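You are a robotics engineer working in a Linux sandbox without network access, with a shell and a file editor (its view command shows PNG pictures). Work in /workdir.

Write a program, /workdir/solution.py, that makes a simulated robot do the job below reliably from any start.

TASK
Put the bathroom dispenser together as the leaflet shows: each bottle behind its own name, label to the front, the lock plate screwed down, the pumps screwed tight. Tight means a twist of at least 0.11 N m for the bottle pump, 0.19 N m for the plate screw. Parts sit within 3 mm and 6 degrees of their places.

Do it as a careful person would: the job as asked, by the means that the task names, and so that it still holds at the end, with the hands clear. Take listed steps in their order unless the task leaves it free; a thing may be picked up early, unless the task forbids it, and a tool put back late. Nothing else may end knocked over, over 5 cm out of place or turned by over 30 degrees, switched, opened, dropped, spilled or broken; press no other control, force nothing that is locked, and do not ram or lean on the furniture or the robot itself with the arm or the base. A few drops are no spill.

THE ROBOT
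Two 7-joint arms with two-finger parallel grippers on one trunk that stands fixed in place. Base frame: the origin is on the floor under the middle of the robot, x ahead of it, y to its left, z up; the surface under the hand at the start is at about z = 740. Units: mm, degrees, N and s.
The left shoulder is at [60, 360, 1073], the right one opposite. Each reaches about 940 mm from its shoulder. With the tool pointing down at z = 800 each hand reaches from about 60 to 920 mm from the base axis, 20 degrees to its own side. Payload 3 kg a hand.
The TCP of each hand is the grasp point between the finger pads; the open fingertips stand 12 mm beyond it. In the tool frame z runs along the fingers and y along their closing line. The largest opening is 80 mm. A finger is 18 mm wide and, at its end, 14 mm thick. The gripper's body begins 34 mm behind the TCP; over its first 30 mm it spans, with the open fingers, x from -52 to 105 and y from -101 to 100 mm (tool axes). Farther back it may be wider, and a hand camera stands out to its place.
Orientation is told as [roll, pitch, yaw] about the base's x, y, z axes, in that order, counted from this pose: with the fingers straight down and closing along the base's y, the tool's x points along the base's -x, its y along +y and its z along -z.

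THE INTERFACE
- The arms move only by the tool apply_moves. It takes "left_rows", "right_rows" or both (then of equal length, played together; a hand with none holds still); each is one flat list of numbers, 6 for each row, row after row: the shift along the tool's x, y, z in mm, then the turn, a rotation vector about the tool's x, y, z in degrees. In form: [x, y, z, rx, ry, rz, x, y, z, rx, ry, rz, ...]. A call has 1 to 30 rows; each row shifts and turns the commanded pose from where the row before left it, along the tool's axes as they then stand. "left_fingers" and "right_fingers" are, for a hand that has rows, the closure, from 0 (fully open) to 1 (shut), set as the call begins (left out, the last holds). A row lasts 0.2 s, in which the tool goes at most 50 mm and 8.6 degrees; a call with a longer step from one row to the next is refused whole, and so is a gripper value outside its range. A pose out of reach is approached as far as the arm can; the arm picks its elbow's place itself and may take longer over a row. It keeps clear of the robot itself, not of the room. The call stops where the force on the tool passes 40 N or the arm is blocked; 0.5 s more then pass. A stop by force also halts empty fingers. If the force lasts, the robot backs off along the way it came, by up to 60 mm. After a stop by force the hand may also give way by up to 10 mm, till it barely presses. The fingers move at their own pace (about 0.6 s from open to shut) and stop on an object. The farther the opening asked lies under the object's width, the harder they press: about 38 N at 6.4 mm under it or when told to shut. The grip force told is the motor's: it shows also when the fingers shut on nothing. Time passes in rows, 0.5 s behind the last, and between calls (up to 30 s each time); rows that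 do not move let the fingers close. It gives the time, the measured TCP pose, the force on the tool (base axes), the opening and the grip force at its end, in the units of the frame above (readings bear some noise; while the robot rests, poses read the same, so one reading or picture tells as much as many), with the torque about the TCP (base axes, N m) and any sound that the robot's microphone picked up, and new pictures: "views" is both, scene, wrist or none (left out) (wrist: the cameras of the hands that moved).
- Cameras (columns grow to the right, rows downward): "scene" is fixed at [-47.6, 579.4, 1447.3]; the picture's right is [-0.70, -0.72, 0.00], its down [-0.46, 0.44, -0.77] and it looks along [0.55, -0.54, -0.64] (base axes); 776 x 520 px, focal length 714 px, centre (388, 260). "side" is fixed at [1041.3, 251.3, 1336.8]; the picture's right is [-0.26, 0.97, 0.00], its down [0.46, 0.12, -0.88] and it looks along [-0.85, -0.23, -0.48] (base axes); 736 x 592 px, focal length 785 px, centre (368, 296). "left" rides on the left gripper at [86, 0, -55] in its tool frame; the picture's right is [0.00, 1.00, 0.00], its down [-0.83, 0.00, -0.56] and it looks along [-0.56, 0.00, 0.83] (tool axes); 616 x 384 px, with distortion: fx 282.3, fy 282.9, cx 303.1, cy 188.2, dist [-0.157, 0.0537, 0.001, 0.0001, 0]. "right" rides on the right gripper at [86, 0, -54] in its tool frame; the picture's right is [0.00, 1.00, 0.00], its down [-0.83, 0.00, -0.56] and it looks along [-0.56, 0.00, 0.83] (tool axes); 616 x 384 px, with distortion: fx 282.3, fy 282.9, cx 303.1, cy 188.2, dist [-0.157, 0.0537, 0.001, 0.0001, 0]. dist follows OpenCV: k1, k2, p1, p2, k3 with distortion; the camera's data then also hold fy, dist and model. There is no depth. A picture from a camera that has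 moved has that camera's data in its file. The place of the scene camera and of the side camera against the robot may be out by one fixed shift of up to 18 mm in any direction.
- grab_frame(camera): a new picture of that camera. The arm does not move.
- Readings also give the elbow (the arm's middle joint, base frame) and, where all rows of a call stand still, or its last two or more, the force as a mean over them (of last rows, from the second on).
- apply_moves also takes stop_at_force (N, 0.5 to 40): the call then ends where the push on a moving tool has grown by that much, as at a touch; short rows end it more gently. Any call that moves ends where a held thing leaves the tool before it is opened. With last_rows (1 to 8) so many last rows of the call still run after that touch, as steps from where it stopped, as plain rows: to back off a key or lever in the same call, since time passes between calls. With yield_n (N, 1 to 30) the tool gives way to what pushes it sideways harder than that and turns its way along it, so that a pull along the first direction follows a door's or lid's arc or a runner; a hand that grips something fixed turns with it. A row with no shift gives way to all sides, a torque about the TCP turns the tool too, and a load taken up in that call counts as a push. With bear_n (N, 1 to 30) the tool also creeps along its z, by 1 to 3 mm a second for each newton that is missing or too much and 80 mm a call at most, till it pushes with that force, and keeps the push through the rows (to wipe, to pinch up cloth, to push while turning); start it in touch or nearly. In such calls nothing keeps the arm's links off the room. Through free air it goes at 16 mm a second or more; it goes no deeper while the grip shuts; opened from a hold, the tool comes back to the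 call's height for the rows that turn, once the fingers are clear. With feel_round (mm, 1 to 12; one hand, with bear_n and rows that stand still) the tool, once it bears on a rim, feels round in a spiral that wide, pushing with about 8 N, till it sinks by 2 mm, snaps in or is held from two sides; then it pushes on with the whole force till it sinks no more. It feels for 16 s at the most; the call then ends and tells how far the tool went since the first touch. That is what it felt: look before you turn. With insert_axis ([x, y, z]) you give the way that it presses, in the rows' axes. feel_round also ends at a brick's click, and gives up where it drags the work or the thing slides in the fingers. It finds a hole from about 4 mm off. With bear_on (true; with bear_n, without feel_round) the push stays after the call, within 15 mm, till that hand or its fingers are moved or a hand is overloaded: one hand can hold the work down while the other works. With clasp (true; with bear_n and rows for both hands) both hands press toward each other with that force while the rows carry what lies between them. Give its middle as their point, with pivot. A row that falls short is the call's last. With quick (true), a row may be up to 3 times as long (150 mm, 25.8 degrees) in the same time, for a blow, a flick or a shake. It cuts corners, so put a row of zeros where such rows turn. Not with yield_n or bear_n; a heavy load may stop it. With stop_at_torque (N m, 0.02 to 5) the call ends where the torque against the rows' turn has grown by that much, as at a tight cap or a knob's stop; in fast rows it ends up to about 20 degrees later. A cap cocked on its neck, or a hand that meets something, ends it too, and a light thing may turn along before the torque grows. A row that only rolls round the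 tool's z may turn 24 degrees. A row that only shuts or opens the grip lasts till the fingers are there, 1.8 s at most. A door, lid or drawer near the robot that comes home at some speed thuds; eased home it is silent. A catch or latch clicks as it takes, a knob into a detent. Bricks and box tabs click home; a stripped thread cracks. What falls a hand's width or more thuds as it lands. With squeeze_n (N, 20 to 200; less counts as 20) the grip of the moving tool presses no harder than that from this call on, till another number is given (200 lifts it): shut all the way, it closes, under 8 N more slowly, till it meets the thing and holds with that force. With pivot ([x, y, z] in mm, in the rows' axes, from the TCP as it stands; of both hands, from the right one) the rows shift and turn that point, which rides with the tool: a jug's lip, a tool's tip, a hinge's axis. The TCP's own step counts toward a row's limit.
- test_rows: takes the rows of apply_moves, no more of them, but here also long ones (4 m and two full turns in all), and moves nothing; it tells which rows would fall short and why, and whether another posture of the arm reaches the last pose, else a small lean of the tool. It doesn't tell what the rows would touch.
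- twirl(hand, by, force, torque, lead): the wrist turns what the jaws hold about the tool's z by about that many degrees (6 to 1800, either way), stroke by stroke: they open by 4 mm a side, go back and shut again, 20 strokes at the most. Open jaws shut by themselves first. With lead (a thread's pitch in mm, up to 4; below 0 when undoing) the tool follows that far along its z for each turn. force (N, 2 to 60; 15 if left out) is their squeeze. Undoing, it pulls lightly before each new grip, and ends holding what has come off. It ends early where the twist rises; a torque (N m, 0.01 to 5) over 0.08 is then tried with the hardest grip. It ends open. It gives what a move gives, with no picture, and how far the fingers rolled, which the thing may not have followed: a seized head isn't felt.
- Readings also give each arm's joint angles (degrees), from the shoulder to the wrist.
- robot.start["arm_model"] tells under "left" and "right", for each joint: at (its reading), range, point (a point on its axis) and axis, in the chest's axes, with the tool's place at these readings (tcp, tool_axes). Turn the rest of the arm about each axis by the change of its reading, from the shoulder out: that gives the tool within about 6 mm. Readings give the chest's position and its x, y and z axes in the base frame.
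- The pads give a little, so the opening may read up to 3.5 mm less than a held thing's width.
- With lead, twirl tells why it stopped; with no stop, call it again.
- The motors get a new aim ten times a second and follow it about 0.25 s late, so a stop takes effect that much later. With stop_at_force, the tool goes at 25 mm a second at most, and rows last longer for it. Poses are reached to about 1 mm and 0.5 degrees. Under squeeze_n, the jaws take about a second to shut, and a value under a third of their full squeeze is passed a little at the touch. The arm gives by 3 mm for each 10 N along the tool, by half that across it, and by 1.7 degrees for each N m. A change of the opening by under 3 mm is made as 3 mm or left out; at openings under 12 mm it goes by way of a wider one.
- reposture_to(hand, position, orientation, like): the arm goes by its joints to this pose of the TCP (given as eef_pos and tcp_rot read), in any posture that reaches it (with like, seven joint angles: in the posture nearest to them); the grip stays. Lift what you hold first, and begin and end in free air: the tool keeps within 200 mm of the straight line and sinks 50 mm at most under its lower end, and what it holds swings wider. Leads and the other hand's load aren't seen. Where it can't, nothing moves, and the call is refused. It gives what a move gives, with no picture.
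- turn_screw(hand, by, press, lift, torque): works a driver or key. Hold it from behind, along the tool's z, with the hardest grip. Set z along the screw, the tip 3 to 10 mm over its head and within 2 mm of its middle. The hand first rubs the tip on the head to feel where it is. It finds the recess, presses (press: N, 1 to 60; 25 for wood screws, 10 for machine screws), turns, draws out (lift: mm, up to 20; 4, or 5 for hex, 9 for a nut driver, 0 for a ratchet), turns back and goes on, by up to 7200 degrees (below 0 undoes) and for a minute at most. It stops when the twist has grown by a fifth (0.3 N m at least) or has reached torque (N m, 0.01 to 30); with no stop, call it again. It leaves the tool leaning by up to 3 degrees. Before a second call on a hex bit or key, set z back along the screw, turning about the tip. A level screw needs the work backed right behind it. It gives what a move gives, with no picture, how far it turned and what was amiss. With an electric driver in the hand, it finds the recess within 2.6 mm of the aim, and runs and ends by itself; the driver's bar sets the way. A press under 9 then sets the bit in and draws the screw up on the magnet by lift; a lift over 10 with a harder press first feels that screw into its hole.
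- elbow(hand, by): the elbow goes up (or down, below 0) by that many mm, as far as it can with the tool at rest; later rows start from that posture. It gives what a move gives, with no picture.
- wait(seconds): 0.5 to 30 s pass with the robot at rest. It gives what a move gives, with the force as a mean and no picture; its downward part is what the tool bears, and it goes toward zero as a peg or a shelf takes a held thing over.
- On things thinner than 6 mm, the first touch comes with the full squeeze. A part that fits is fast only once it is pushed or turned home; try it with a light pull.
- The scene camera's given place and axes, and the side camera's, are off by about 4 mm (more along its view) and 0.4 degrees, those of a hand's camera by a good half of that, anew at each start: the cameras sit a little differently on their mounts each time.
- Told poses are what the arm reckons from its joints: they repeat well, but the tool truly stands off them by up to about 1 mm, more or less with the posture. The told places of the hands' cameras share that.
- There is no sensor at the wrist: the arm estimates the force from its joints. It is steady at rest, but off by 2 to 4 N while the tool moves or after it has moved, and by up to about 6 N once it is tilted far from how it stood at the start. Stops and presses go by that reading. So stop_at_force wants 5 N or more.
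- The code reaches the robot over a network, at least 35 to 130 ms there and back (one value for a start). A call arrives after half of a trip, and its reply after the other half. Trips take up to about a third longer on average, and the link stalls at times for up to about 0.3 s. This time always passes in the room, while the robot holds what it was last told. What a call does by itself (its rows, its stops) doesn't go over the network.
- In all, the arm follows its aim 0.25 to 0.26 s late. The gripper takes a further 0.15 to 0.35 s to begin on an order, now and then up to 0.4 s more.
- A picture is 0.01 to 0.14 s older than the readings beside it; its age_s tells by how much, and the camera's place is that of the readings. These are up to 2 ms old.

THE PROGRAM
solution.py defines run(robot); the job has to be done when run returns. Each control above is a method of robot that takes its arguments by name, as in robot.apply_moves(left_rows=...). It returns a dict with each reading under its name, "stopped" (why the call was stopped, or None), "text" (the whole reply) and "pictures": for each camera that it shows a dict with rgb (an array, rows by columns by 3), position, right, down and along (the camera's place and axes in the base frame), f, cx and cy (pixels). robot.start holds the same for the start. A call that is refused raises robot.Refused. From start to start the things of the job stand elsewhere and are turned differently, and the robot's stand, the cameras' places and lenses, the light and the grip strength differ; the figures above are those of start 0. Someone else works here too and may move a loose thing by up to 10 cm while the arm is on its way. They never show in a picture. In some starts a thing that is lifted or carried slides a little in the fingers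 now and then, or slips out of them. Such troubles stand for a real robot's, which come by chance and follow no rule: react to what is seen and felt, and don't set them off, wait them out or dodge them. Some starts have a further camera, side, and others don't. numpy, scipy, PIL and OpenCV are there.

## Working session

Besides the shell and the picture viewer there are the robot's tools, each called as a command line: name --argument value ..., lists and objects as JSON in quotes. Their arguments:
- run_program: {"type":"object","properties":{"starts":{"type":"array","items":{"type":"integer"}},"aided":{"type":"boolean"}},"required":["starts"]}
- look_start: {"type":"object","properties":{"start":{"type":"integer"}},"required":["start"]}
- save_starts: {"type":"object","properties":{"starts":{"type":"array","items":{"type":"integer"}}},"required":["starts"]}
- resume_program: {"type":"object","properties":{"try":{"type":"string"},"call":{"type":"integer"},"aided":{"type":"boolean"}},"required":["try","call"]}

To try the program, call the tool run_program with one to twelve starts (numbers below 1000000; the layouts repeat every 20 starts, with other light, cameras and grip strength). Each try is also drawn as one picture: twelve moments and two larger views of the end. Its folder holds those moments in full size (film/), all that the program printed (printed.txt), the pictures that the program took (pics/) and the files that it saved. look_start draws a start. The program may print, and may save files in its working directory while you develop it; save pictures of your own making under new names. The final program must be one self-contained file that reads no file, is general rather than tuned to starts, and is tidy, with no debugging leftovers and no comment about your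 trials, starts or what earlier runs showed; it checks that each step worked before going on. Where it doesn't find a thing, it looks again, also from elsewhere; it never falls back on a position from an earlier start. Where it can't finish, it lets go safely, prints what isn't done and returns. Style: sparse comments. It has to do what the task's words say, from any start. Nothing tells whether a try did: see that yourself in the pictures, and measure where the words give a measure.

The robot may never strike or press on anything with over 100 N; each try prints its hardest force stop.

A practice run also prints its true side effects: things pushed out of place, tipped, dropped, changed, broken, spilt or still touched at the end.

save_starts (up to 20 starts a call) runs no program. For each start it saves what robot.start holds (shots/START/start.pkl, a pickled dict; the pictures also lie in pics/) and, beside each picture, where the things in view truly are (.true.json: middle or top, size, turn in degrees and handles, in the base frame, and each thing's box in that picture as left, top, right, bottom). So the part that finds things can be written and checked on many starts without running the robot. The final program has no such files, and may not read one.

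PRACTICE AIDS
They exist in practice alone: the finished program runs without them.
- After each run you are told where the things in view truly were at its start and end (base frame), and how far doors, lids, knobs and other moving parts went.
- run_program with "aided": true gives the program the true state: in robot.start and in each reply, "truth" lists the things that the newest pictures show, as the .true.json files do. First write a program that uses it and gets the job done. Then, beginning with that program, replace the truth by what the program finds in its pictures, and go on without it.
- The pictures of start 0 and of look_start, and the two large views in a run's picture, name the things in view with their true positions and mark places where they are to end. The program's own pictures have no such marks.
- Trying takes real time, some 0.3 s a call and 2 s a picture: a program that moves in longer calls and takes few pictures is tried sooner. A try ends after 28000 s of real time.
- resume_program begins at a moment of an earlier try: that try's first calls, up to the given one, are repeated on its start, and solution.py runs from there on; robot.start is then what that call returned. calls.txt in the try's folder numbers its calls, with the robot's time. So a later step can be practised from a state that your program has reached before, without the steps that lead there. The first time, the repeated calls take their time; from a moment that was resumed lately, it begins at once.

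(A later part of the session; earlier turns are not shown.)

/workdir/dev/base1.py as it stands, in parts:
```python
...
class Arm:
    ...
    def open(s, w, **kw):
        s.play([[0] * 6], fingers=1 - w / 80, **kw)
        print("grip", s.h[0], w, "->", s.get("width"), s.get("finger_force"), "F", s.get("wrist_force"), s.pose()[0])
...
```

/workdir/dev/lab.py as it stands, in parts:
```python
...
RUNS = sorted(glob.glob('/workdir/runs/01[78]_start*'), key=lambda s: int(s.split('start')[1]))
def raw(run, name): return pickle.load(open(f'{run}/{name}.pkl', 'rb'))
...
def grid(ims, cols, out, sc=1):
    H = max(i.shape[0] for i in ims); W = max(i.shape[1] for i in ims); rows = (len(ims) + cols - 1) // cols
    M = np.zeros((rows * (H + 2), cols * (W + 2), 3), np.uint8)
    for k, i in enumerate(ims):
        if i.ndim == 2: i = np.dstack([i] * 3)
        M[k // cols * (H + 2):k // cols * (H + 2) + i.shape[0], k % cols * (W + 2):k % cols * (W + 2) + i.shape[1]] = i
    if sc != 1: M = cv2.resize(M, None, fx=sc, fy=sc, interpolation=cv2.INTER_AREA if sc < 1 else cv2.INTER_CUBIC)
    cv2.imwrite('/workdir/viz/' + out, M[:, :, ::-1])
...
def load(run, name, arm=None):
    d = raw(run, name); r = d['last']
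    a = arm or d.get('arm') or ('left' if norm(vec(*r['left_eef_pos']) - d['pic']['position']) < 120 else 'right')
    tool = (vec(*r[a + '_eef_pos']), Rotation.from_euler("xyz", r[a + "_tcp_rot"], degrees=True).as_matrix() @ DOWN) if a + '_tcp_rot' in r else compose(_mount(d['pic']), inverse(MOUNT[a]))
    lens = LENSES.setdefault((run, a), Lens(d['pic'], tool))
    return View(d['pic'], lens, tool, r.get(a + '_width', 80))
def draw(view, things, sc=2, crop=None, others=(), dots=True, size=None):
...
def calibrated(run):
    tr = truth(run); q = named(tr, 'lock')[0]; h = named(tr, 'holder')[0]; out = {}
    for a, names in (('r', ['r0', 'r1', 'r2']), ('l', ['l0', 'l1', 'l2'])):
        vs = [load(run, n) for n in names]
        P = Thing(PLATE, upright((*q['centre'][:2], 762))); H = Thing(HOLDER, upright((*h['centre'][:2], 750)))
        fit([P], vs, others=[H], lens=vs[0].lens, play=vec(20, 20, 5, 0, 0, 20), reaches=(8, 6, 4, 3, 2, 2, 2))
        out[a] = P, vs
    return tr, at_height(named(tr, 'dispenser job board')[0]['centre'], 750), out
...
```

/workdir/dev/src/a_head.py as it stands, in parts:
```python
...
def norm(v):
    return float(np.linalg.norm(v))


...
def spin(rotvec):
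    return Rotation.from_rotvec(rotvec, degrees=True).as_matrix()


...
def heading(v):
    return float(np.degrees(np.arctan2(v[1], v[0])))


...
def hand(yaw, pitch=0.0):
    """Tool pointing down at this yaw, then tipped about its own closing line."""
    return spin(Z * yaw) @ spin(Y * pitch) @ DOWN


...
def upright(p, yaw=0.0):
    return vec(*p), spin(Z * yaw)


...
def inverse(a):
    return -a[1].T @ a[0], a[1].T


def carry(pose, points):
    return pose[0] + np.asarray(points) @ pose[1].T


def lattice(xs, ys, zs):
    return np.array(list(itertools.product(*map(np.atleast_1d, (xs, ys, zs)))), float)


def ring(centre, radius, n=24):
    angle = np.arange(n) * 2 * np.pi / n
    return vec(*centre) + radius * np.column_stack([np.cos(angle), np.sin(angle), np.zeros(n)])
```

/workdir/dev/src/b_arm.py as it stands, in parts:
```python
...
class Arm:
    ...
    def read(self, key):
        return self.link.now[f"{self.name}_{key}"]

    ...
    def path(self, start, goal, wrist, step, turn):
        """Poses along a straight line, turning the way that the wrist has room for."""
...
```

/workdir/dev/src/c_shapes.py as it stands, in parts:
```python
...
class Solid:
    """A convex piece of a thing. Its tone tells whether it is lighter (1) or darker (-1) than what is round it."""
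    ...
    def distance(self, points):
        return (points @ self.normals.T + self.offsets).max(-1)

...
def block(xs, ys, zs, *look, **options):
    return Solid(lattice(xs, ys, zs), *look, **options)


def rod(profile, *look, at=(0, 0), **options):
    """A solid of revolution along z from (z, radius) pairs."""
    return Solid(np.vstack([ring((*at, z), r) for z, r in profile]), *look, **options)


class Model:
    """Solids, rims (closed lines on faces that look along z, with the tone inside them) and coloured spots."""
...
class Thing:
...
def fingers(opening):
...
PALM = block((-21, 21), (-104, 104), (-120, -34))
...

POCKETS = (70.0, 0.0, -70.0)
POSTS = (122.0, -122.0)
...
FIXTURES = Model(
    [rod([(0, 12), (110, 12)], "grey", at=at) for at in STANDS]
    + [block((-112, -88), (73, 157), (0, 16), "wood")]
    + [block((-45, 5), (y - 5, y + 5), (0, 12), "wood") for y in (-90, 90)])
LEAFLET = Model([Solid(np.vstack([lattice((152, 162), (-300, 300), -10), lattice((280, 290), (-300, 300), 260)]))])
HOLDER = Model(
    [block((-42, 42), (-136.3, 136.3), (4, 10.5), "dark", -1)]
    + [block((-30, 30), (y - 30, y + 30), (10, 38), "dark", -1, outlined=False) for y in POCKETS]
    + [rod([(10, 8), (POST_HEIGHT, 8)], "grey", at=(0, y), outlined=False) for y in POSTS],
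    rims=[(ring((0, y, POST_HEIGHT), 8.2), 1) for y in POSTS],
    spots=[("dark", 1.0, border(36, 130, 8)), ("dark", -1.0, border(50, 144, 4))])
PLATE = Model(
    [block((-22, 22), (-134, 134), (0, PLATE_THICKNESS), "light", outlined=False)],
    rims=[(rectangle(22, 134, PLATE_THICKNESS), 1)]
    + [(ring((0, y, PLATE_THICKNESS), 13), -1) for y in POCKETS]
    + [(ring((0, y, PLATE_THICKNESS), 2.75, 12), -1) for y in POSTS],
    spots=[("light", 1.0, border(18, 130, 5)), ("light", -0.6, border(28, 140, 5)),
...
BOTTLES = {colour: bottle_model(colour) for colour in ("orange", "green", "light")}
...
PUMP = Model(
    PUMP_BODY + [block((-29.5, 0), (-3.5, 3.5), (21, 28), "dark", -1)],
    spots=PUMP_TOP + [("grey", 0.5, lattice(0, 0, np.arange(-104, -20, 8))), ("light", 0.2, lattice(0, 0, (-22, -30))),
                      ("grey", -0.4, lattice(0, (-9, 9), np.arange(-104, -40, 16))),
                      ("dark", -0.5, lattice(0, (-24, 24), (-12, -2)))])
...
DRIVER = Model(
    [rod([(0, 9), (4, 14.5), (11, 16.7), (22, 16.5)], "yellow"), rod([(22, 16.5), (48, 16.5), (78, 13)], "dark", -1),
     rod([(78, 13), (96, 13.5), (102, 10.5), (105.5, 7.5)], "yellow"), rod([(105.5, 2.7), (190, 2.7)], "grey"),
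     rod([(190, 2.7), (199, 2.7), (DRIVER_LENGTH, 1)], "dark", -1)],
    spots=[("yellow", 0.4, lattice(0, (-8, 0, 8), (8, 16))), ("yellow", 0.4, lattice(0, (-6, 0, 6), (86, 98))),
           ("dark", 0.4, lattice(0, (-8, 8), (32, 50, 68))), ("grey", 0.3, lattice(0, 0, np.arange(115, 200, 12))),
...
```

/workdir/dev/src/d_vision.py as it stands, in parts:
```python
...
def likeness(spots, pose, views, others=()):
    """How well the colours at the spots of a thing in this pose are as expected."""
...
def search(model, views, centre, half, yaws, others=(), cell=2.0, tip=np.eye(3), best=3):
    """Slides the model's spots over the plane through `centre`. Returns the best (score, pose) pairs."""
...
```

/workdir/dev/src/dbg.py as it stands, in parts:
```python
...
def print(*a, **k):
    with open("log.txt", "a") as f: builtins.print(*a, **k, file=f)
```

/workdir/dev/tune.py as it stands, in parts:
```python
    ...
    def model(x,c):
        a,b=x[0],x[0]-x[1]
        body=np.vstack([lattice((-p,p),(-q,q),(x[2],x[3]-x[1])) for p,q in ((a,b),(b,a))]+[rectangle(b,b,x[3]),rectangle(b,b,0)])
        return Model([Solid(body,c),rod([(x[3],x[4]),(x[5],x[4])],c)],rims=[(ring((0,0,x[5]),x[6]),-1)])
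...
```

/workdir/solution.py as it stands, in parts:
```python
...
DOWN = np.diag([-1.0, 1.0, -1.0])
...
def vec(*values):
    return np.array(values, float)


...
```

```bash
cd /workdir; cat > dev/t6.py <<'E'
exec(open('/workdir/dev/lab.py').read())
ims=[]; keep={}
def turn_nozzle(p,vv,others):
    poses=[(p.p,p.R@spin(Z*a)) for a in range(0,360,8)]
    sc=[likeness(NOZZLE,q,vv,others) for q in poses]; p.pose=poses[int(np.argmax(sc))]; return max(sc)
for run in RUNS:
    tr,B,out=calibrated(run); t0=time.time(); B[2]=out['r'][0].p[2]-12
    fix=Thing(FIXTURES,upright(B)); holder=Thing(HOLDER,upright(B+(85,0,0))); plate=out['l'][0]
    vv=[load(run,n) for n in ('r3','r4','r5')]; txt=''; ps=[]
    for at in STANDS:
        p=Thing(PUMP,upright(B+(*at,113))); s=likeness(PUMP_TOP,p.pose,vv); n=turn_nozzle(p,vv,[])
        fit([p],vv,[fix],play=vec(3,3,0,0,0,20)); txt+=' %.2f n%.2f m%.2f y%4.0f|'%(s,n,p.match,p.yaw)
        if s>0.6: ps.append(p)
    ly=[]
    for k in range(3-len(ps)):
        f=search(PUMP,vv,B+(0,-230,16.5),(150,120),range(0,360,3),others=[fix,holder]+ps+ly,cell=2,tip=spin(Y*90))
        p=Thing(PUMP,f[0][1]); o=[fix,holder]+ps+ly; n=turn_nozzle(p,vv,o)
        fr=f[0][1][1]
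        fit([p],vv,o,play=vec(2,20,20,20,3,20),frame=fr); ly.append(p)
        txt+=' L %.2f/%.2f n%.2f m%.2f %s ax %s noz %.0f'%(f[0][0],f[1][0],n,p.match,p.p-B,p.R[:,2],np.degrees(np.arcsin(-p.R[2,0])))
        if len(ims)<8: ims.append(draw(vv[2],[p],sc=2,crop=p.at(0,0,-40),size=(440,400),others=o))
    keep[run]=(B,[p.pose for p in ps],[p.pose for p in ly])
    print(run[-2:],txt,'%.1fs'%(time.time()-t0))
grid(ims,4,'m1.png',1); pickle.dump(keep,open('/tmp/pumps.pkl','wb'))
E
python3 dev/t6.py
```

```text
20  0.73 n0.61 m0.71 y   0| 0.28 n0.35 m0.10 y -51| 0.34 n0.35 m0.15 y  61| L 1.29/1.16 n0.55 m0.82 [  -4.64 -264.45   16.09] ax [ 0.89 -0.46 -0.  ] noz 38 L 1.16/0.85 n0.59 m0.79 [  34.77 -205.99   15.98] ax [-0.9  -0.43  0.  ] noz -85 1.4s
21  0.67 n0.51 m0.75 y   1| 0.61 n0.57 m0.89 y  -0| 0.64 n0.48 m0.84 y  -1| 0.4s
22  0.75 n0.55 m0.72 y   0| 0.63 n0.67 m0.88 y  -0| 0.74 n0.66 m0.85 y   0| 0.4s
24  0.74 n0.57 m0.61 y   2| 0.32 n0.51 m0.11 y -52| 0.68 n0.53 m0.81 y   0| L 1.25/0.80 n0.56 m0.88 [ -72.21 -267.8    16.41] ax [-0.98 -0.19 -0.  ] noz -26 1.0s
27  0.68 n0.52 m0.74 y   0| 0.30 n0.40 m0.10 y -51| 0.64 n0.55 m0.81 y   0| L 1.27/0.79 n0.57 m0.84 [   6.22 -270.35   15.91] ax [ 0.86 -0.51 -0.01] noz -24 0.9s
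28  0.75 n0.58 m0.69 y   1| 0.31 n0.36 m0.12 y -56| 0.76 n0.67 m0.87 y  -0| L 1.26/0.79 n0.70 m0.75 [ -23.81 -233.63   16.29] ax [-0.24  0.97 -0.02] noz -51 0.9s
29  0.71 n0.61 m0.77 y   0| 0.58 n0.74 m0.94 y   0| 0.70 n0.62 m0.87 y  -0| L 0.63/0.61 n0.64 m0.19 [-150.62 -247.46   18.68] ax [-0.09  1.   -0.03] noz -77 0.8s
30  0.67 n0.59 m0.77 y   0| 0.27 n0.30 m0.10 y  15| 0.63 n0.54 m0.92 y  -0| L 1.27/0.79 n0.53 m0.91 [ -71.91 -256.98   15.2 ] ax [-1.    0.07  0.  ] noz -73 0.9s
31  0.70 n0.52 m0.75 y   1| 0.27 n0.33 m0.09 y -65| 0.65 n0.53 m0.84 y  -1| L 1.26/0.75 n0.51 m0.85 [  24.93 -271.79   15.95] ax [ 1.   -0.01  0.  ] noz -23 0.9s
32  0.68 n0.58 m0.70 y   2| 0.28 n0.25 m0.09 y -60| 0.61 n0.56 m0.83 y   0| L 1.24/0.81 n0.61 m0.89 [ -70.93 -256.37   15.98] ax [-0.96  0.26 -0.01] noz -26 0.8s
33  0.69 n0.51 m0.73 y   0| 0.28 n0.44 m0.09 y -66| 0.66 n0.53 m0.88 y  -0| L 1.17/0.71 n0.55 m0.85 [ -52.18 -263.8    15.89] ax [-0.97 -0.26 -0.01] noz -76 0.8s
34  0.70 n0.54 m0.75 y   0| 0.55 n0.72 m0.97 y  -0| 0.68 n0.52 m0.88 y   0| L 0.59/0.57 n0.22 m0.41 [-100.85 -168.58   16.09] ax [-0.   -1.    0.03] noz -67 0.8s
35  0.73 n0.65 m0.70 y   2| 0.61 n0.44 m0.97 y   0| 0.61 n0.57 m0.85 y  -0| 0.4s
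37  0.75 n0.57 m0.64 y   1| 0.70 n0.62 m0.83 y  -0| 0.64 n0.48 m0.72 y   0| 0.4s
38  0.71 n0.56 m0.77 y   1| 0.27 n0.34 m0.09 y-158| 0.71 n0.57 m0.77 y  -0| L 1.26/0.88 n0.55 m0.82 [  12.37 -237.95   16.1 ] ax [ 0.95  0.31 -0.  ] noz 74 0.9s
39  0.69 n0.56 m0.74 y   1| 0.29 n0.26 m0.07 y 153| 0.73 n0.60 m0.78 y  -0| L 1.26/0.79 n0.56 m0.84 [   9.46 -261.89   15.83] ax [ 0.99 -0.11 -0.01] noz -25 0.9s
```

View /workdir/viz/m1.png

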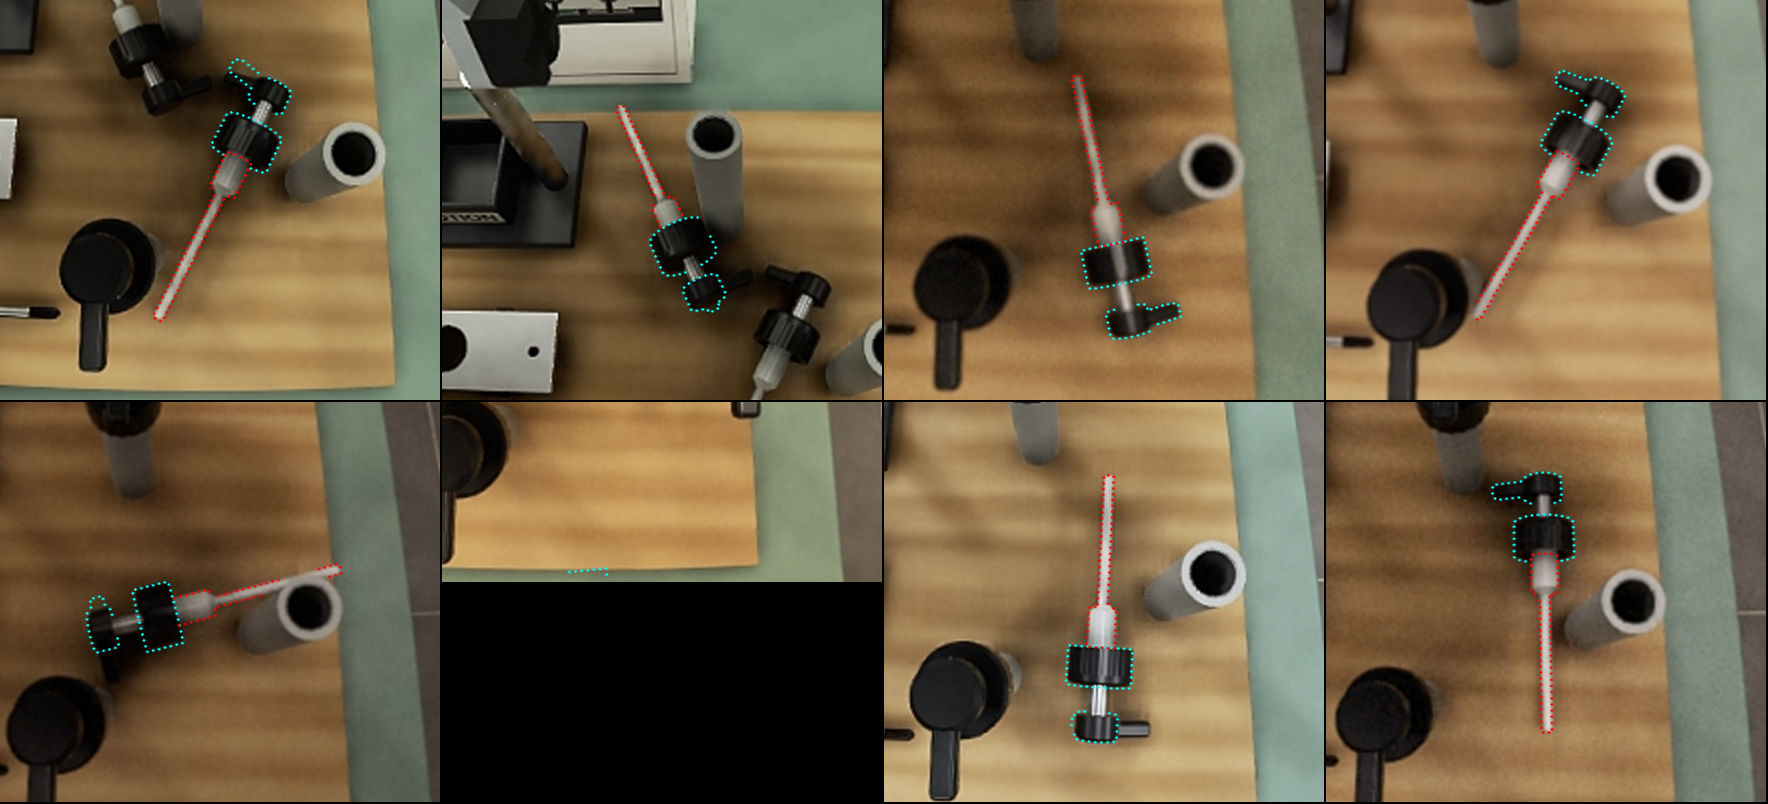

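```bash
cd /workdir; cat > dev/t7.py <<'E'
exec(open('/workdir/dev/lab.py').read())
keep=pickle.load(open('/tmp/pumps.pkl','rb'))
def clearance(pose,solids,cloud):
    local=carry(inverse(pose),cloud)
    return min(min(s.distance(local).min() for s in solids), min(carry(pose,s.corners)[:,2].min() for s in solids)-750+5)
for run,(B,st,ly) in keep.items():
    if run[-2:] in ('29','34'): continue
    for i,pose in enumerate(ly):
        things=[Thing(FIXTURES,upright(B)),Thing(HOLDER,upright(B+(85,0,0))),Thing(LEAFLET,upright(B)),Thing(DRIVER,(B+(-100,42,16.2),spin(X*92.8))),Thing(PLATE,upright(B+(85,0,122)))]+[Thing(BOTTLES['green'],upright(B+(85,y,12))) for y in POCKETS]+[Thing(PUMP,q) for j,q in enumerate(ly) if j!=i]+[Thing(PUMP,upright(B+(85,y,148))) for y in POCKETS[:len(st)]]
        cloud=np.vstack([carry(t.pose,t.model.cloud) for t in things]); cloud=cloud[np.linalg.norm(cloud-pose[0],axis=1)<280]
        ax=pose[1][:,2]; h=heading(ax); out=[]
        for z,op in ((-7,44),(-27,26),(-48,18),(-60,18),(-75,18),(-90,18),(-100,18)):
            best=(-99,)
            for flip in (0,180):
                for pitch in (0,-15,15,-30,30,-40,40):
                    R=hand(h+flip,pitch); p=carry(pose,Z*z)
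                    S=HAND_BODY+fingers(op)
                    c=min(clearance((p+Z*d,R),S,cloud) for d in (0,25,50,80))
                    if min(c,8)>min(best[0],8): best=(c,flip,pitch)
            out.append('%d: %4.1f %3d %3d'%(z,*best))
        print(run[-2:],' | '.join(out))
E
time python3 dev/t7.py
```

```text
20 -7: -15.9   0  15 | -27: -4.9   0 -15 | -48: -4.7   0   0 | -60: -7.2   0  15 | -75: -10.0 180  40 | -90: -7.0 180  40 | -100: -3.5 180  30
20 -7: -6.5   0  30 | -27: -11.3   0  40 | -48: -12.5 180   0 | -60: -13.1 180 -15 | -75: -19.3   0  30 | -90: -18.9 180 -40 | -100: -20.9   0 -15
24 -7:  3.5   0  40 | -27: -11.9   0  40 | -48: -7.9 180  15 | -60: -7.6   0 -15 | -75: -3.0 180   0 | -90: -4.7 180 -15 | -100: -6.9   0   0
27 -7: -18.9   0 -30 | -27: -10.4   0 -15 | -48: -6.4   0   0 | -60: -6.5   0   0 | -75: -6.9   0  15 | -90: -9.4 180  40 | -100: -8.3 180  40
28 -7: -12.6   0  15 | -27: -17.5   0   0 | -48: -10.6 180  40 | -60: -8.3 180  30 | -75: -4.3 180  30 | -90: -3.2   0 -30 | -100:  4.4   0 -30
30 -7: -7.9   0  40 | -27: -15.6   0   0 | -48: -12.4 180  15 | -60: -5.9 180  15 | -75: -4.5 180  15 | -90: -1.2 180   0 | -100: -3.4 180 -15
31 -7: -0.4   0   0 | -27: -0.4   0  15 | -48: -12.2   0  30 | -60: -13.0   0  30 | -75: -15.8 180   0 | -90: -5.8 180  40 | -100: -1.2 180  40
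32 -7: -13.3   0   0 | -27: -13.4   0   0 | -48: -12.4 180  30 | -60: -10.5 180  15 | -75: -12.1 180   0 | -90: -5.1 180   0 | -100: -9.0 180 -15
33 -7: -8.9   0  40 | -27: -8.1 180  15 | -48: -2.7 180   0 | -60: -7.6 180   0 | -75: -5.9 180 -15 | -90: -11.9   0  15 | -100: -11.9   0  15
38 -7: -7.8   0 -15 | -27: -2.2   0   0 | -48: -8.8   0  15 | -60: -8.5 180  40 | -75:  2.7 180  40 | -90:  5.9 180  30 | -100:  7.0 180  15
39 -7: -4.4   0   0 | -27: -9.4   0  15 | -48: -16.2 180 -30 | -60: -8.5   0   0 | -75: -10.0 180  40 | -90:  1.4 180  40 | -100:  6.1 180  40
real	0m33.137s
user	1m5.509s
sys	0m0.086s
```

```bash
cd /workdir; ls runs/003_start0/*.pkl; cat > dev/t4.py <<'E'
exec(open('/workdir/dev/lab.py').read())
ims=[]
for f in sorted(glob.glob('/workdir/runs/003_start0/g_*.pkl')):
    n=os.path.basename(f)[:-4]; v=load('/workdir/runs/003_start0',n); r=raw('/workdir/runs/003_start0',n)['last']
    o='right' if norm(v.hand.p-r['left_eef_pos'])<1 else 'left'
    pose=(vec(*r[o+'_eef_pos']),Rotation.from_euler("xyz", r[o + "_tcp_rot"], degrees=True).as_matrix() @ DOWN)
    print(n,o,r[o+'_width'],carry(inverse(pose),v.eye[0]))
    t=Thing(Model(HAND_BODY+fingers(r[o+'_width'])),pose)
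    ims.append(draw(v,[t],sc=2,crop=t.at(10,0,-60),size=(620,480)))
grid(ims[:6],3,'m1.png',1)
E
python3 dev/t4.py
```

```text
runs/003_start0/closed.pkl
runs/003_start0/g_back.pkl
runs/003_start0/g_front.pkl
runs/003_start0/g_front2.pkl
runs/003_start0/g_front3.pkl
runs/003_start0/g_front4.pkl
runs/003_start0/g_side.pkl
runs/003_start0/sc.pkl
runs/003_start0/sd.pkl
g_back right 80.0 [299.15  -0.07 -19.01]
g_front right 80.0 [-299.8     0.28  -37.99]
g_front2 right 31.5 [-299.8     0.28  -37.89]
g_front3 right 0.0 [-299.8     0.28  -37.89]
g_front4 right 80.0 [-227.97   -1.4   -17.82]
g_side right 80.0 [  0.32 297.98 -38.36]
```

View /workdir/viz/m1.png

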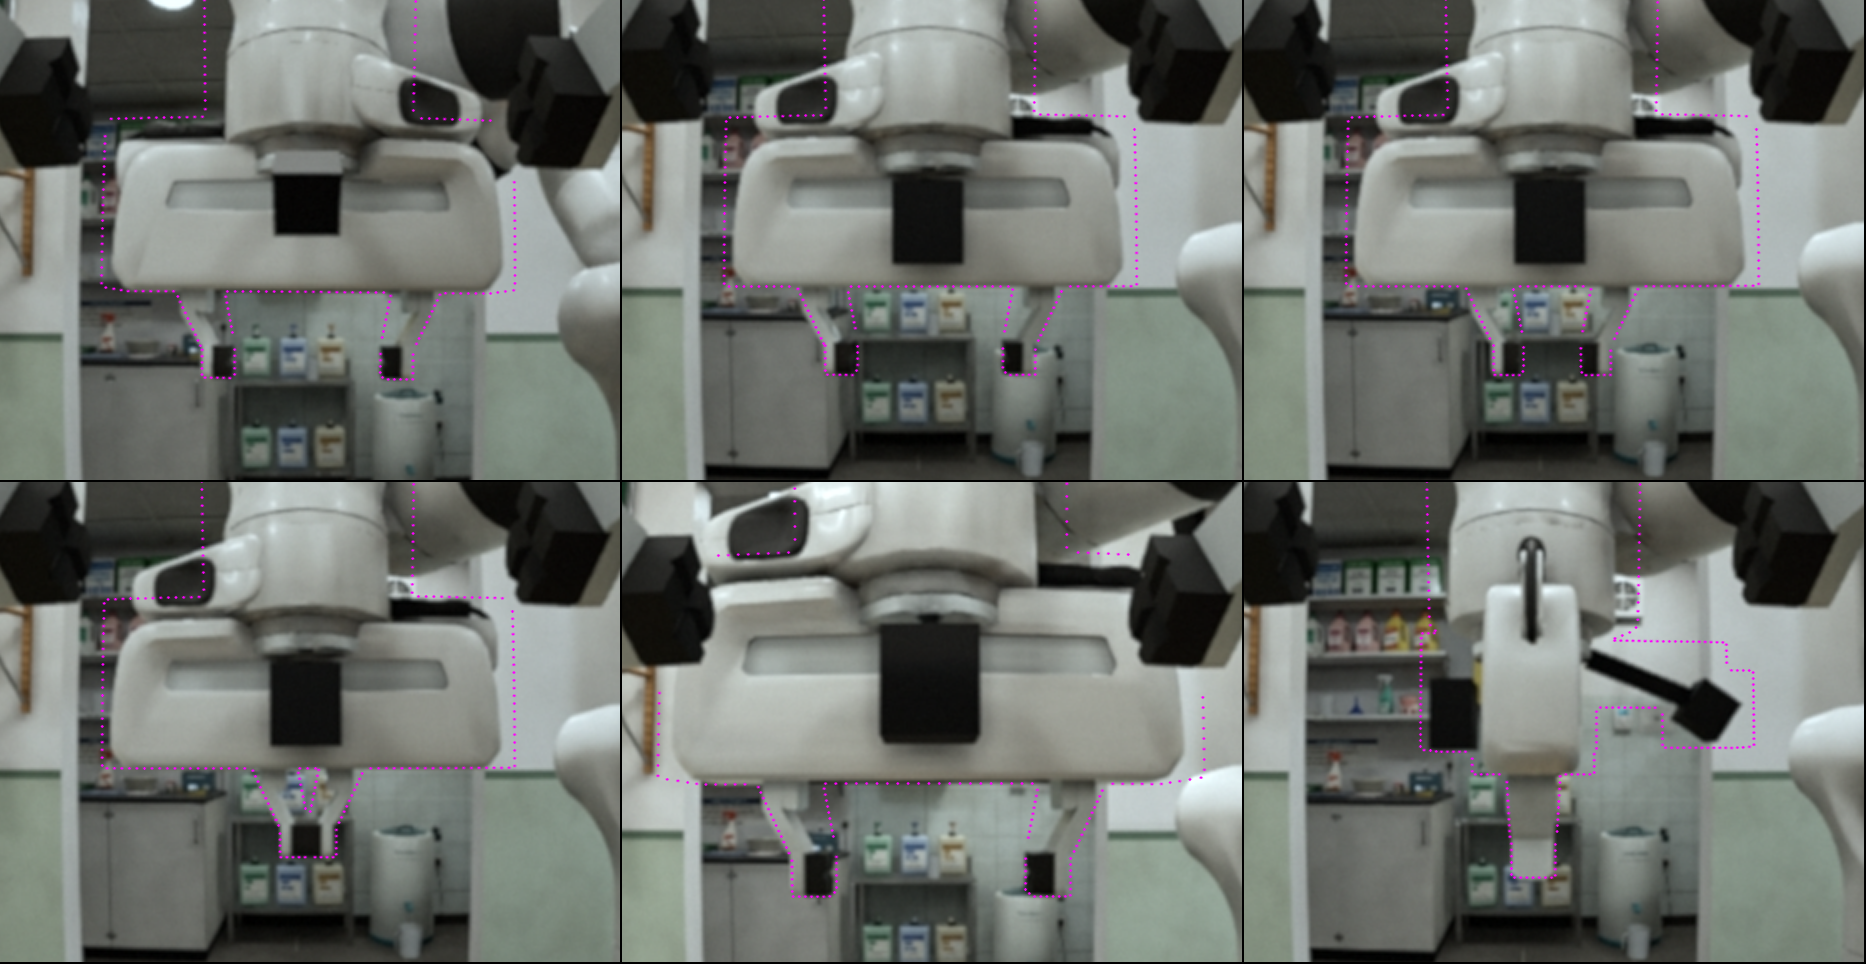

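```bash
cd /workdir; python3 - <<'E'
s=open('dev/src/c_shapes.py').read()
old=s[s.index('PALM = '):s.index('POCKETS = ')]
new='''PALM = Solid(np.vstack([lattice((-19, 19), (-102, 102), (-110, -39)), lattice((-18, 18), (-97, 97), -34), ring((0, 0, -97), 32, 8)]))
HAND_BODY = [PALM, block((-53, -19), (-16, 16), (-81, -45)), block((75, 108), (-13, 13), (-83, -47)),
             Solid(np.vstack([lattice(20, (-8, 8), (-102, -86)), lattice(80, (-8, 8), (-78, -62))])),
             rod([(-300, 62), (-150, 62), (-108, 46)]), block((-25, 25), (-88, 0), (-155, -108))]

'''
s=s.replace(old,new); open('dev/src/c_shapes.py','w').write(s)
E
cat > dev/t7.py <<'E'
import os; os.environ['OMP_NUM_THREADS']='1'; os.environ['OPENBLAS_NUM_THREADS']='1'
exec(open('/workdir/dev/lab.py').read())
keep=pickle.load(open('/tmp/pumps.pkl','rb'))
def clearance(pose,solids,cloud):
    local=carry(inverse(pose),cloud)
    return min(min(s.distance(local).min() for s in solids), min(carry(pose,s.corners)[:,2].min() for s in solids)-750+5)
for run,(B,st,ly) in keep.items():
    if run[-2:] in ('29','34'): continue
    for i,pose in enumerate(ly):
        things=[Thing(FIXTURES,upright(B)),Thing(HOLDER,upright(B+(85,0,0))),Thing(LEAFLET,upright(B)),Thing(DRIVER,(B+(-100,42,16.2),spin(X*92.8))),Thing(PLATE,upright(B+(85,0,122)))]+[Thing(BOTTLES['green'],upright(B+(85,y,12))) for y in POCKETS]+[Thing(PUMP,q) for j,q in enumerate(ly) if j!=i]+[Thing(PUMP,upright(B+(85,y,148))) for y in POCKETS[:len(st)]]
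        cloud=np.vstack([carry(t.pose,t.model.cloud) for t in things]); cloud=cloud[np.linalg.norm(cloud-pose[0],axis=1)<200]; cloud=cloud[::2]
        ax=pose[1][:,2]; h=heading(ax); out=[]
        for z,op,up,base in ((-7,42,4,0),(-27,24,8,0),(-55,16,8,0),(-80,16,8,0),(-102,16,8,0),(-6.5,30,23.5,90)):
            best=(-99,); S=HAND_BODY+fingers(op)
            for skew,roll,pitch,flip in itertools.product((0,-12,12,-24,24),(0,-12,12),(0,-15,15,-30,30),(0,180)):
                R=hand(h+flip+base+skew,pitch)@spin(X*roll); p=carry(pose,Z*z)+Z*up
                c=clearance((p,R),S,cloud)
                if min(c,5)>min(best[0],5): c=min([c]+[clearance((p+Z*d,R),S,cloud) for d in (20,40,70)])
                if min(c,5)>min(best[0],5): best=(c,skew,roll,pitch)
            out.append('%d: %4.1f %3d %3d %3d'%(z,*best))
        print(run[-2:],' | '.join(out),flush=True)
E
time python3 dev/t7.py
```

```text
20 -7: -1.1  24 -12 -15 | -27: -2.2 -24  12 -15 | -55: -5.0 -12  12   0 | -80: -4.9 -24 -12  15 | -102:  4.9  24  12  15 | -6:  0.4  12 -12   0
20 -7: -0.5 -24 -12  15 | -27: -4.4  24 -12  15 | -55: -6.6  24   0   0 | -80: -2.9 -24   0  30 | -102: -3.4 -24  12  15 | -6:  0.6 -24 -12  15
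24 -7:  4.0  12 -12  30 | -27: -7.6  12   0 -30 | -55:  1.1  12  12  15 | -80: -1.0  24 -12   0 | -102: -1.7  24  12   0 | -6:  6.8  24  12   0
27 -7: -5.2  24  12  15 | -27: -3.9 -12  12 -15 | -55:  0.3 -24  12   0 | -80: -1.2 -12   0  15 | -102: -5.7  24 -12  30 | -6: -0.4  12 -12   0
28 -7:  1.2  24  12   0 | -27: -3.3  24 -12  15 | -55: -6.8 -24  12 -15 | -80:  3.8  12  12  30 | -102:  7.0   0   0 -30 | -6:  4.7  12 -12 -15
30 -7:  3.1  24 -12 -30 | -27: -7.3  24 -12 -30 | -55:  2.4  24   0  15 | -80:  1.9  12   0   0 | -102:  2.1  24  12   0 | -6:  3.0  24 -12   0
31 -7:  3.6   0   0   0 | -27:  0.3   0  12  15 | -55: -5.5  24 -12  30 | -80: -0.1  24   0  30 | -102:  5.2   0 -12 -30 | -6: -2.2 -12  12   0
32 -7: -1.5  24 -12 -30 | -27: -4.8 -24  12  15 | -55: -3.0  24 -12 -15 | -80: -1.1  24  12  15 | -102:  8.5 -24 -12  30 | -6:  0.1  24 -12   0
33 -7: -7.6  12  12 -30 | -27: -2.9  12 -12  15 | -55:  0.6  12 -12   0 | -80: -1.6  12  12   0 | -102: -1.2  24  12  15 | -6:  0.6  24  12  15
38 -7:  5.6  12 -12   0 | -27:  5.8  12 -12 -15 | -55: -5.5   0  12  30 | -80:  6.5   0  12  30 | -102: 13.6   0   0 -15 | -6:  0.2  24 -12  15
39 -7:  1.0  24  12   0 | -27:  1.4  24   0  15 | -55: -4.1  24  12  30 | -80:  6.2  24   0 -30 | -102:  8.0   0   0 -30 | -6:  1.0   0 -12   0
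real	0m18.209s
user	0m18.033s
sys	0m0.064s
```

```bash
cd /workdir; df -h . | tail -1; du -sh runs; ls runs/016_start6 runs/016_start6/pics | head -40; cat runs/016_start6/pics/$(ls runs/016_start6/pics | grep json | head -1); tail -5 runs/016_start6/calls.txt | cut -c1-200; cat dev/e9.py | head -60
```

```text
/dev/vda        252G  2.1G   80G   3% /
515M	runs
runs/016_start6:
calls.txt
film
film.png
pics
printed.txt
pump_above408.pkl
pump_above448.pkl
pump_done408.pkl
pump_done448.pkl
pump_grip408.pkl
pump_grip448.pkl
pump_held408.pkl
pump_held448.pkl
pump_in408.pkl
pump_in448.pkl
pump_over408.pkl
pump_over448.pkl
solution.py

runs/016_start6/pics:
107_right.json
107_right.png
113_right.json
113_right.png
116_right.json
116_right.png
118_right.json
118_right.png
124_right.json
124_right.png
171_right.json
171_right.png
174_right.json
174_right.png
180_right.json
180_right.png
182_right.json
182_right.png
185_right.json
{"position": [322.7, -155.3, 975.4], "right": [-0.0043, 1.0, -0.004], "down": [0.8274, 0.0058, 0.5616], "along": [0.5616, -0.0009, -0.8274], "f": 282.3, "cx": 303.1, "cy": 188.2, "fy": 282.9, "dist": [-0.157, 0.0537, 0.001, 0.0001, 0], "model": "radial", "age_s": 0.049}183 282.3 s apply_moves
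184 283.2 s apply_moves
185 283.3 s grab_frame
186 286.1 s reposture_to
187 288.9 s reposture_to
def run(robot):
    b = Bot(robot); L, R = b.L, b.R
    tip = V(-1.8, 0.0, 176)
    def tp():
        p, Rm = R.pose(); return p + Rm @ tip
    def raw(rows, **kw):
        b.last = robot.apply_moves(right_rows=[float(v) for r in rows for v in r], **kw); b.extra(); return b.last["stopped"]
    def tr(): return [(t["centre"][2], t["yaw"]) for t in b.T("plate screw", False)[1:] + b.T("holder", False)]
    print([robot.apply_moves(right_rows=[0] * 6)["right_torque"][2] for i in range(6)])
    print([robot.apply_moves(right_rows=[0] * 30)["right_torque"][2] for i in range(6)])
    print([robot.wait(seconds=1)["right_torque"][2] for i in range(6)])
    raw([[0] * 6] * 3, bear_n=12)
    for j in range(30):
        st = raw([[0, 0, 0, 0, 0, 4]] * (5 if j < 3 else 2) + [[0] * 6] * 4, pivot=list(tip), bear_n=12)
        print(j, tp(), R.get("wrist_force"), R.get("torque")[2], R.get("tcp_rot"), tr(), st)
    print(b.last["text"])
```

```bash
cd /workdir; cat dev/e8.py; echo ------; sed -n 1,60p dev/e11.py; echo; tail -32 runs/013_start6/printed.txt | cut -c1-150 | awk 'NR%3==0'
```

```text
def run(robot):
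    b = Bot(robot); L, R = b.L, b.R
    b.extra = lambda: [print("   >>", l) for l in b.last["text"].split("\n") if not l.startswith(("time", "left_", "right_", "chest", "left joints", "right joints", "stops so far"))]
    tip = V(-1.8, 0.0, 176)
    def tp():
        p, Rm = R.pose(); return p + Rm @ tip
    def raw(rows, **kw):
        b.last = robot.apply_moves(right_rows=[float(v) for r in rows for v in r], **kw); b.extra(); return b.last["stopped"]
    def aim(T, Rr, tol=0.35, n=4):
        for i in range(n):
            p, Rm = R.pose(); e = T - tp()
            rv = Rot.from_matrix(Rm.T @ Rr).as_rotvec(degrees=True)
            if np.linalg.norm(e[:2]) < tol and abs(e[2]) < 1.2: break
            if np.linalg.norm(rv) < 0.7: rv = rv * 0
            raw([list(Rm.T @ e) + list(rv)], pivot=list(tip))
            print("     aim", (T - tp()).round(2).tolist(), R.get("tcp_rot"))
    S = V(559, -72, 886)
    Rr = ori(0, 0, 190)
    R.play(R.rows(S + V(0, 0, 8) - Rr @ tip, Rr) + [[0] * 6])
    for k in range(12):
        aim(S + V(0, 0, 3), Rr)
        raw([[0] * 6] * 4, bear_n=8); print("down", tp(), R.get("wrist_force"), R.get("torque"))
        step = 20 if k < 6 else 8
        try:
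            st = raw([[0, 0, 0, 0, 0, step]] * (240 // step), pivot=list(tip), bear_n=8, stop_at_torque=0.25)
        except robot.Refused as e:
            print("refused", e); st = raw([[0, 0, 0, 0, 0, 8]] * 30, pivot=list(tip), bear_n=8, stop_at_torque=0.25)
        print(k, "turned", tp(), R.get("wrist_force"), R.get("torque"), R.get("tcp_rot"), b.last["time"])
        print([(t["centre"], t["yaw"], t["tilt"]) for t in b.T("plate screw", False)[1:] + b.T("holder", False)])
        if st: break
        S[2] = tp()[2] + 2
        raw([[0, 0, -10, 0, 0, 0]] + [[0] * 6]); print("   up", tp())
        raw([[0, 0, 0, 0, 0, -24]] * 10 + [[0] * 6], pivot=list(tip)); print("   back", tp(), R.get("tcp_rot"))
    for j in range(6):
        raw([[0] * 6] * 3); print("rest", tp(), R.get("wrist_force"), R.get("torque"), R.get("tcp_rot"))
        st = raw([[0, 0, 0, 0, 0, 2]] * 2, pivot=list(tip), bear_n=10)
        print([(t["centre"], t["yaw"], t["tilt"]) for t in b.T("plate screw", False)[1:] + b.T("holder", False)])
------
def run(robot):
    link = Link(robot); L, R = Arm(link, "left"), Arm(link, "right")
    def tr(): return [t for t in ts(link, "pump") if t[0][2] > 830] + ts(link, "holder")
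    L.travel(vec(380, 430, 1080), hand(0), 1030); st(L)
    for P, N in (((408, -155), (561, 50)), ((448, -245), (562.3, 120))):
        R.travel(vec(*P, 920), hand(0), 1030, opening=70); shot(R, f"pump_over{P[0]}"); st(R)
        R.settle(vec(*P, 905), hand(0)); R.correct(vec(*P, 863), hand(0)); R.grip(0, 30); shot(R, f"pump_grip{P[0]}"); st(R)
        R.rise(1030, step=30); shot(R, f"pump_held{P[0]}")
        R.go((vec(*N, 1030), hand(180))); shot(R, f"pump_above{P[0]}"); st(R)
        R.settle(vec(*N, 1015), hand(180))
        if R.correct(vec(*N, 945), hand(180)): return
        R.settle(vec(*N, 935), hand(180))
        R.correct(vec(*N, 890), hand(180), step=2, stop_at_force=6); shot(R, f"pump_in{P[0]}"); st(R, "in"); print(tr())
        if R.pose[0][2] < 892: return
        for k in range(6):
            for j in range(3):
                why = R.play([[0, 0, 0, 0, 0, 15]] * 4 + [STILL] * 2, bear_n=4, stop_at_torque=0.3)
                st(R, f"{k} {j}"); print("      ", tr())
                if why or R.pose[0][2] < 892: break
            if why or R.pose[0][2] < 892: break
            z = R.pose[0][2]
            R.grip(72); R.roll(-180); R.settle(vec(*N, z), hand(180))
            if R.grip(0, 40) < 28: return
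        for j in range(6):
            R.play([[0, 0, 0, 0, 0, 3]] * 2 + [STILL] * 3); st(R, "more"); print("      ", tr())
        R.grip(48); R.shift(Z * 60); shot(R, f"pump_done{P[0]}")
    R.unwind(vec(380, -430, 1080), hand(0)); st(R); L.unwind(vec(400, 400, 1080), hand(-90)); st(L)

   >> stopped in row 3 (right hand): the torque grew by the amount asked; the commanded pose is now the measured one
more [559.5 -72.1 878.3] [-1.1, 0.1, 11.0] [-0.26, 0.27, 0.28] [0.4, 0.3, 112.7] [([559.0, -72.0, 873.0], 127.0), ([561.0, 50.0, 811.0], -91.0)] None
more [559.5 -72.1 878.5] [-1.8, 0.3, 10.9] [-0.23, 0.25, 0.37] [0.6, 0.5, 100.9] [([559.0, -72.0, 873.0], 115.0), ([561.0, 50.0, 811.0], -91.0)] None
more [559.7 -71.9 878.3] [-0.3, 0.5, 9.4] [-0.13, 0.23, 0.55] [0.0, 0.4, 88.9] [([559.0, -72.0, 873.0], 103.0), ([561.0, 50.0, 811.0], -91.0)] None
```

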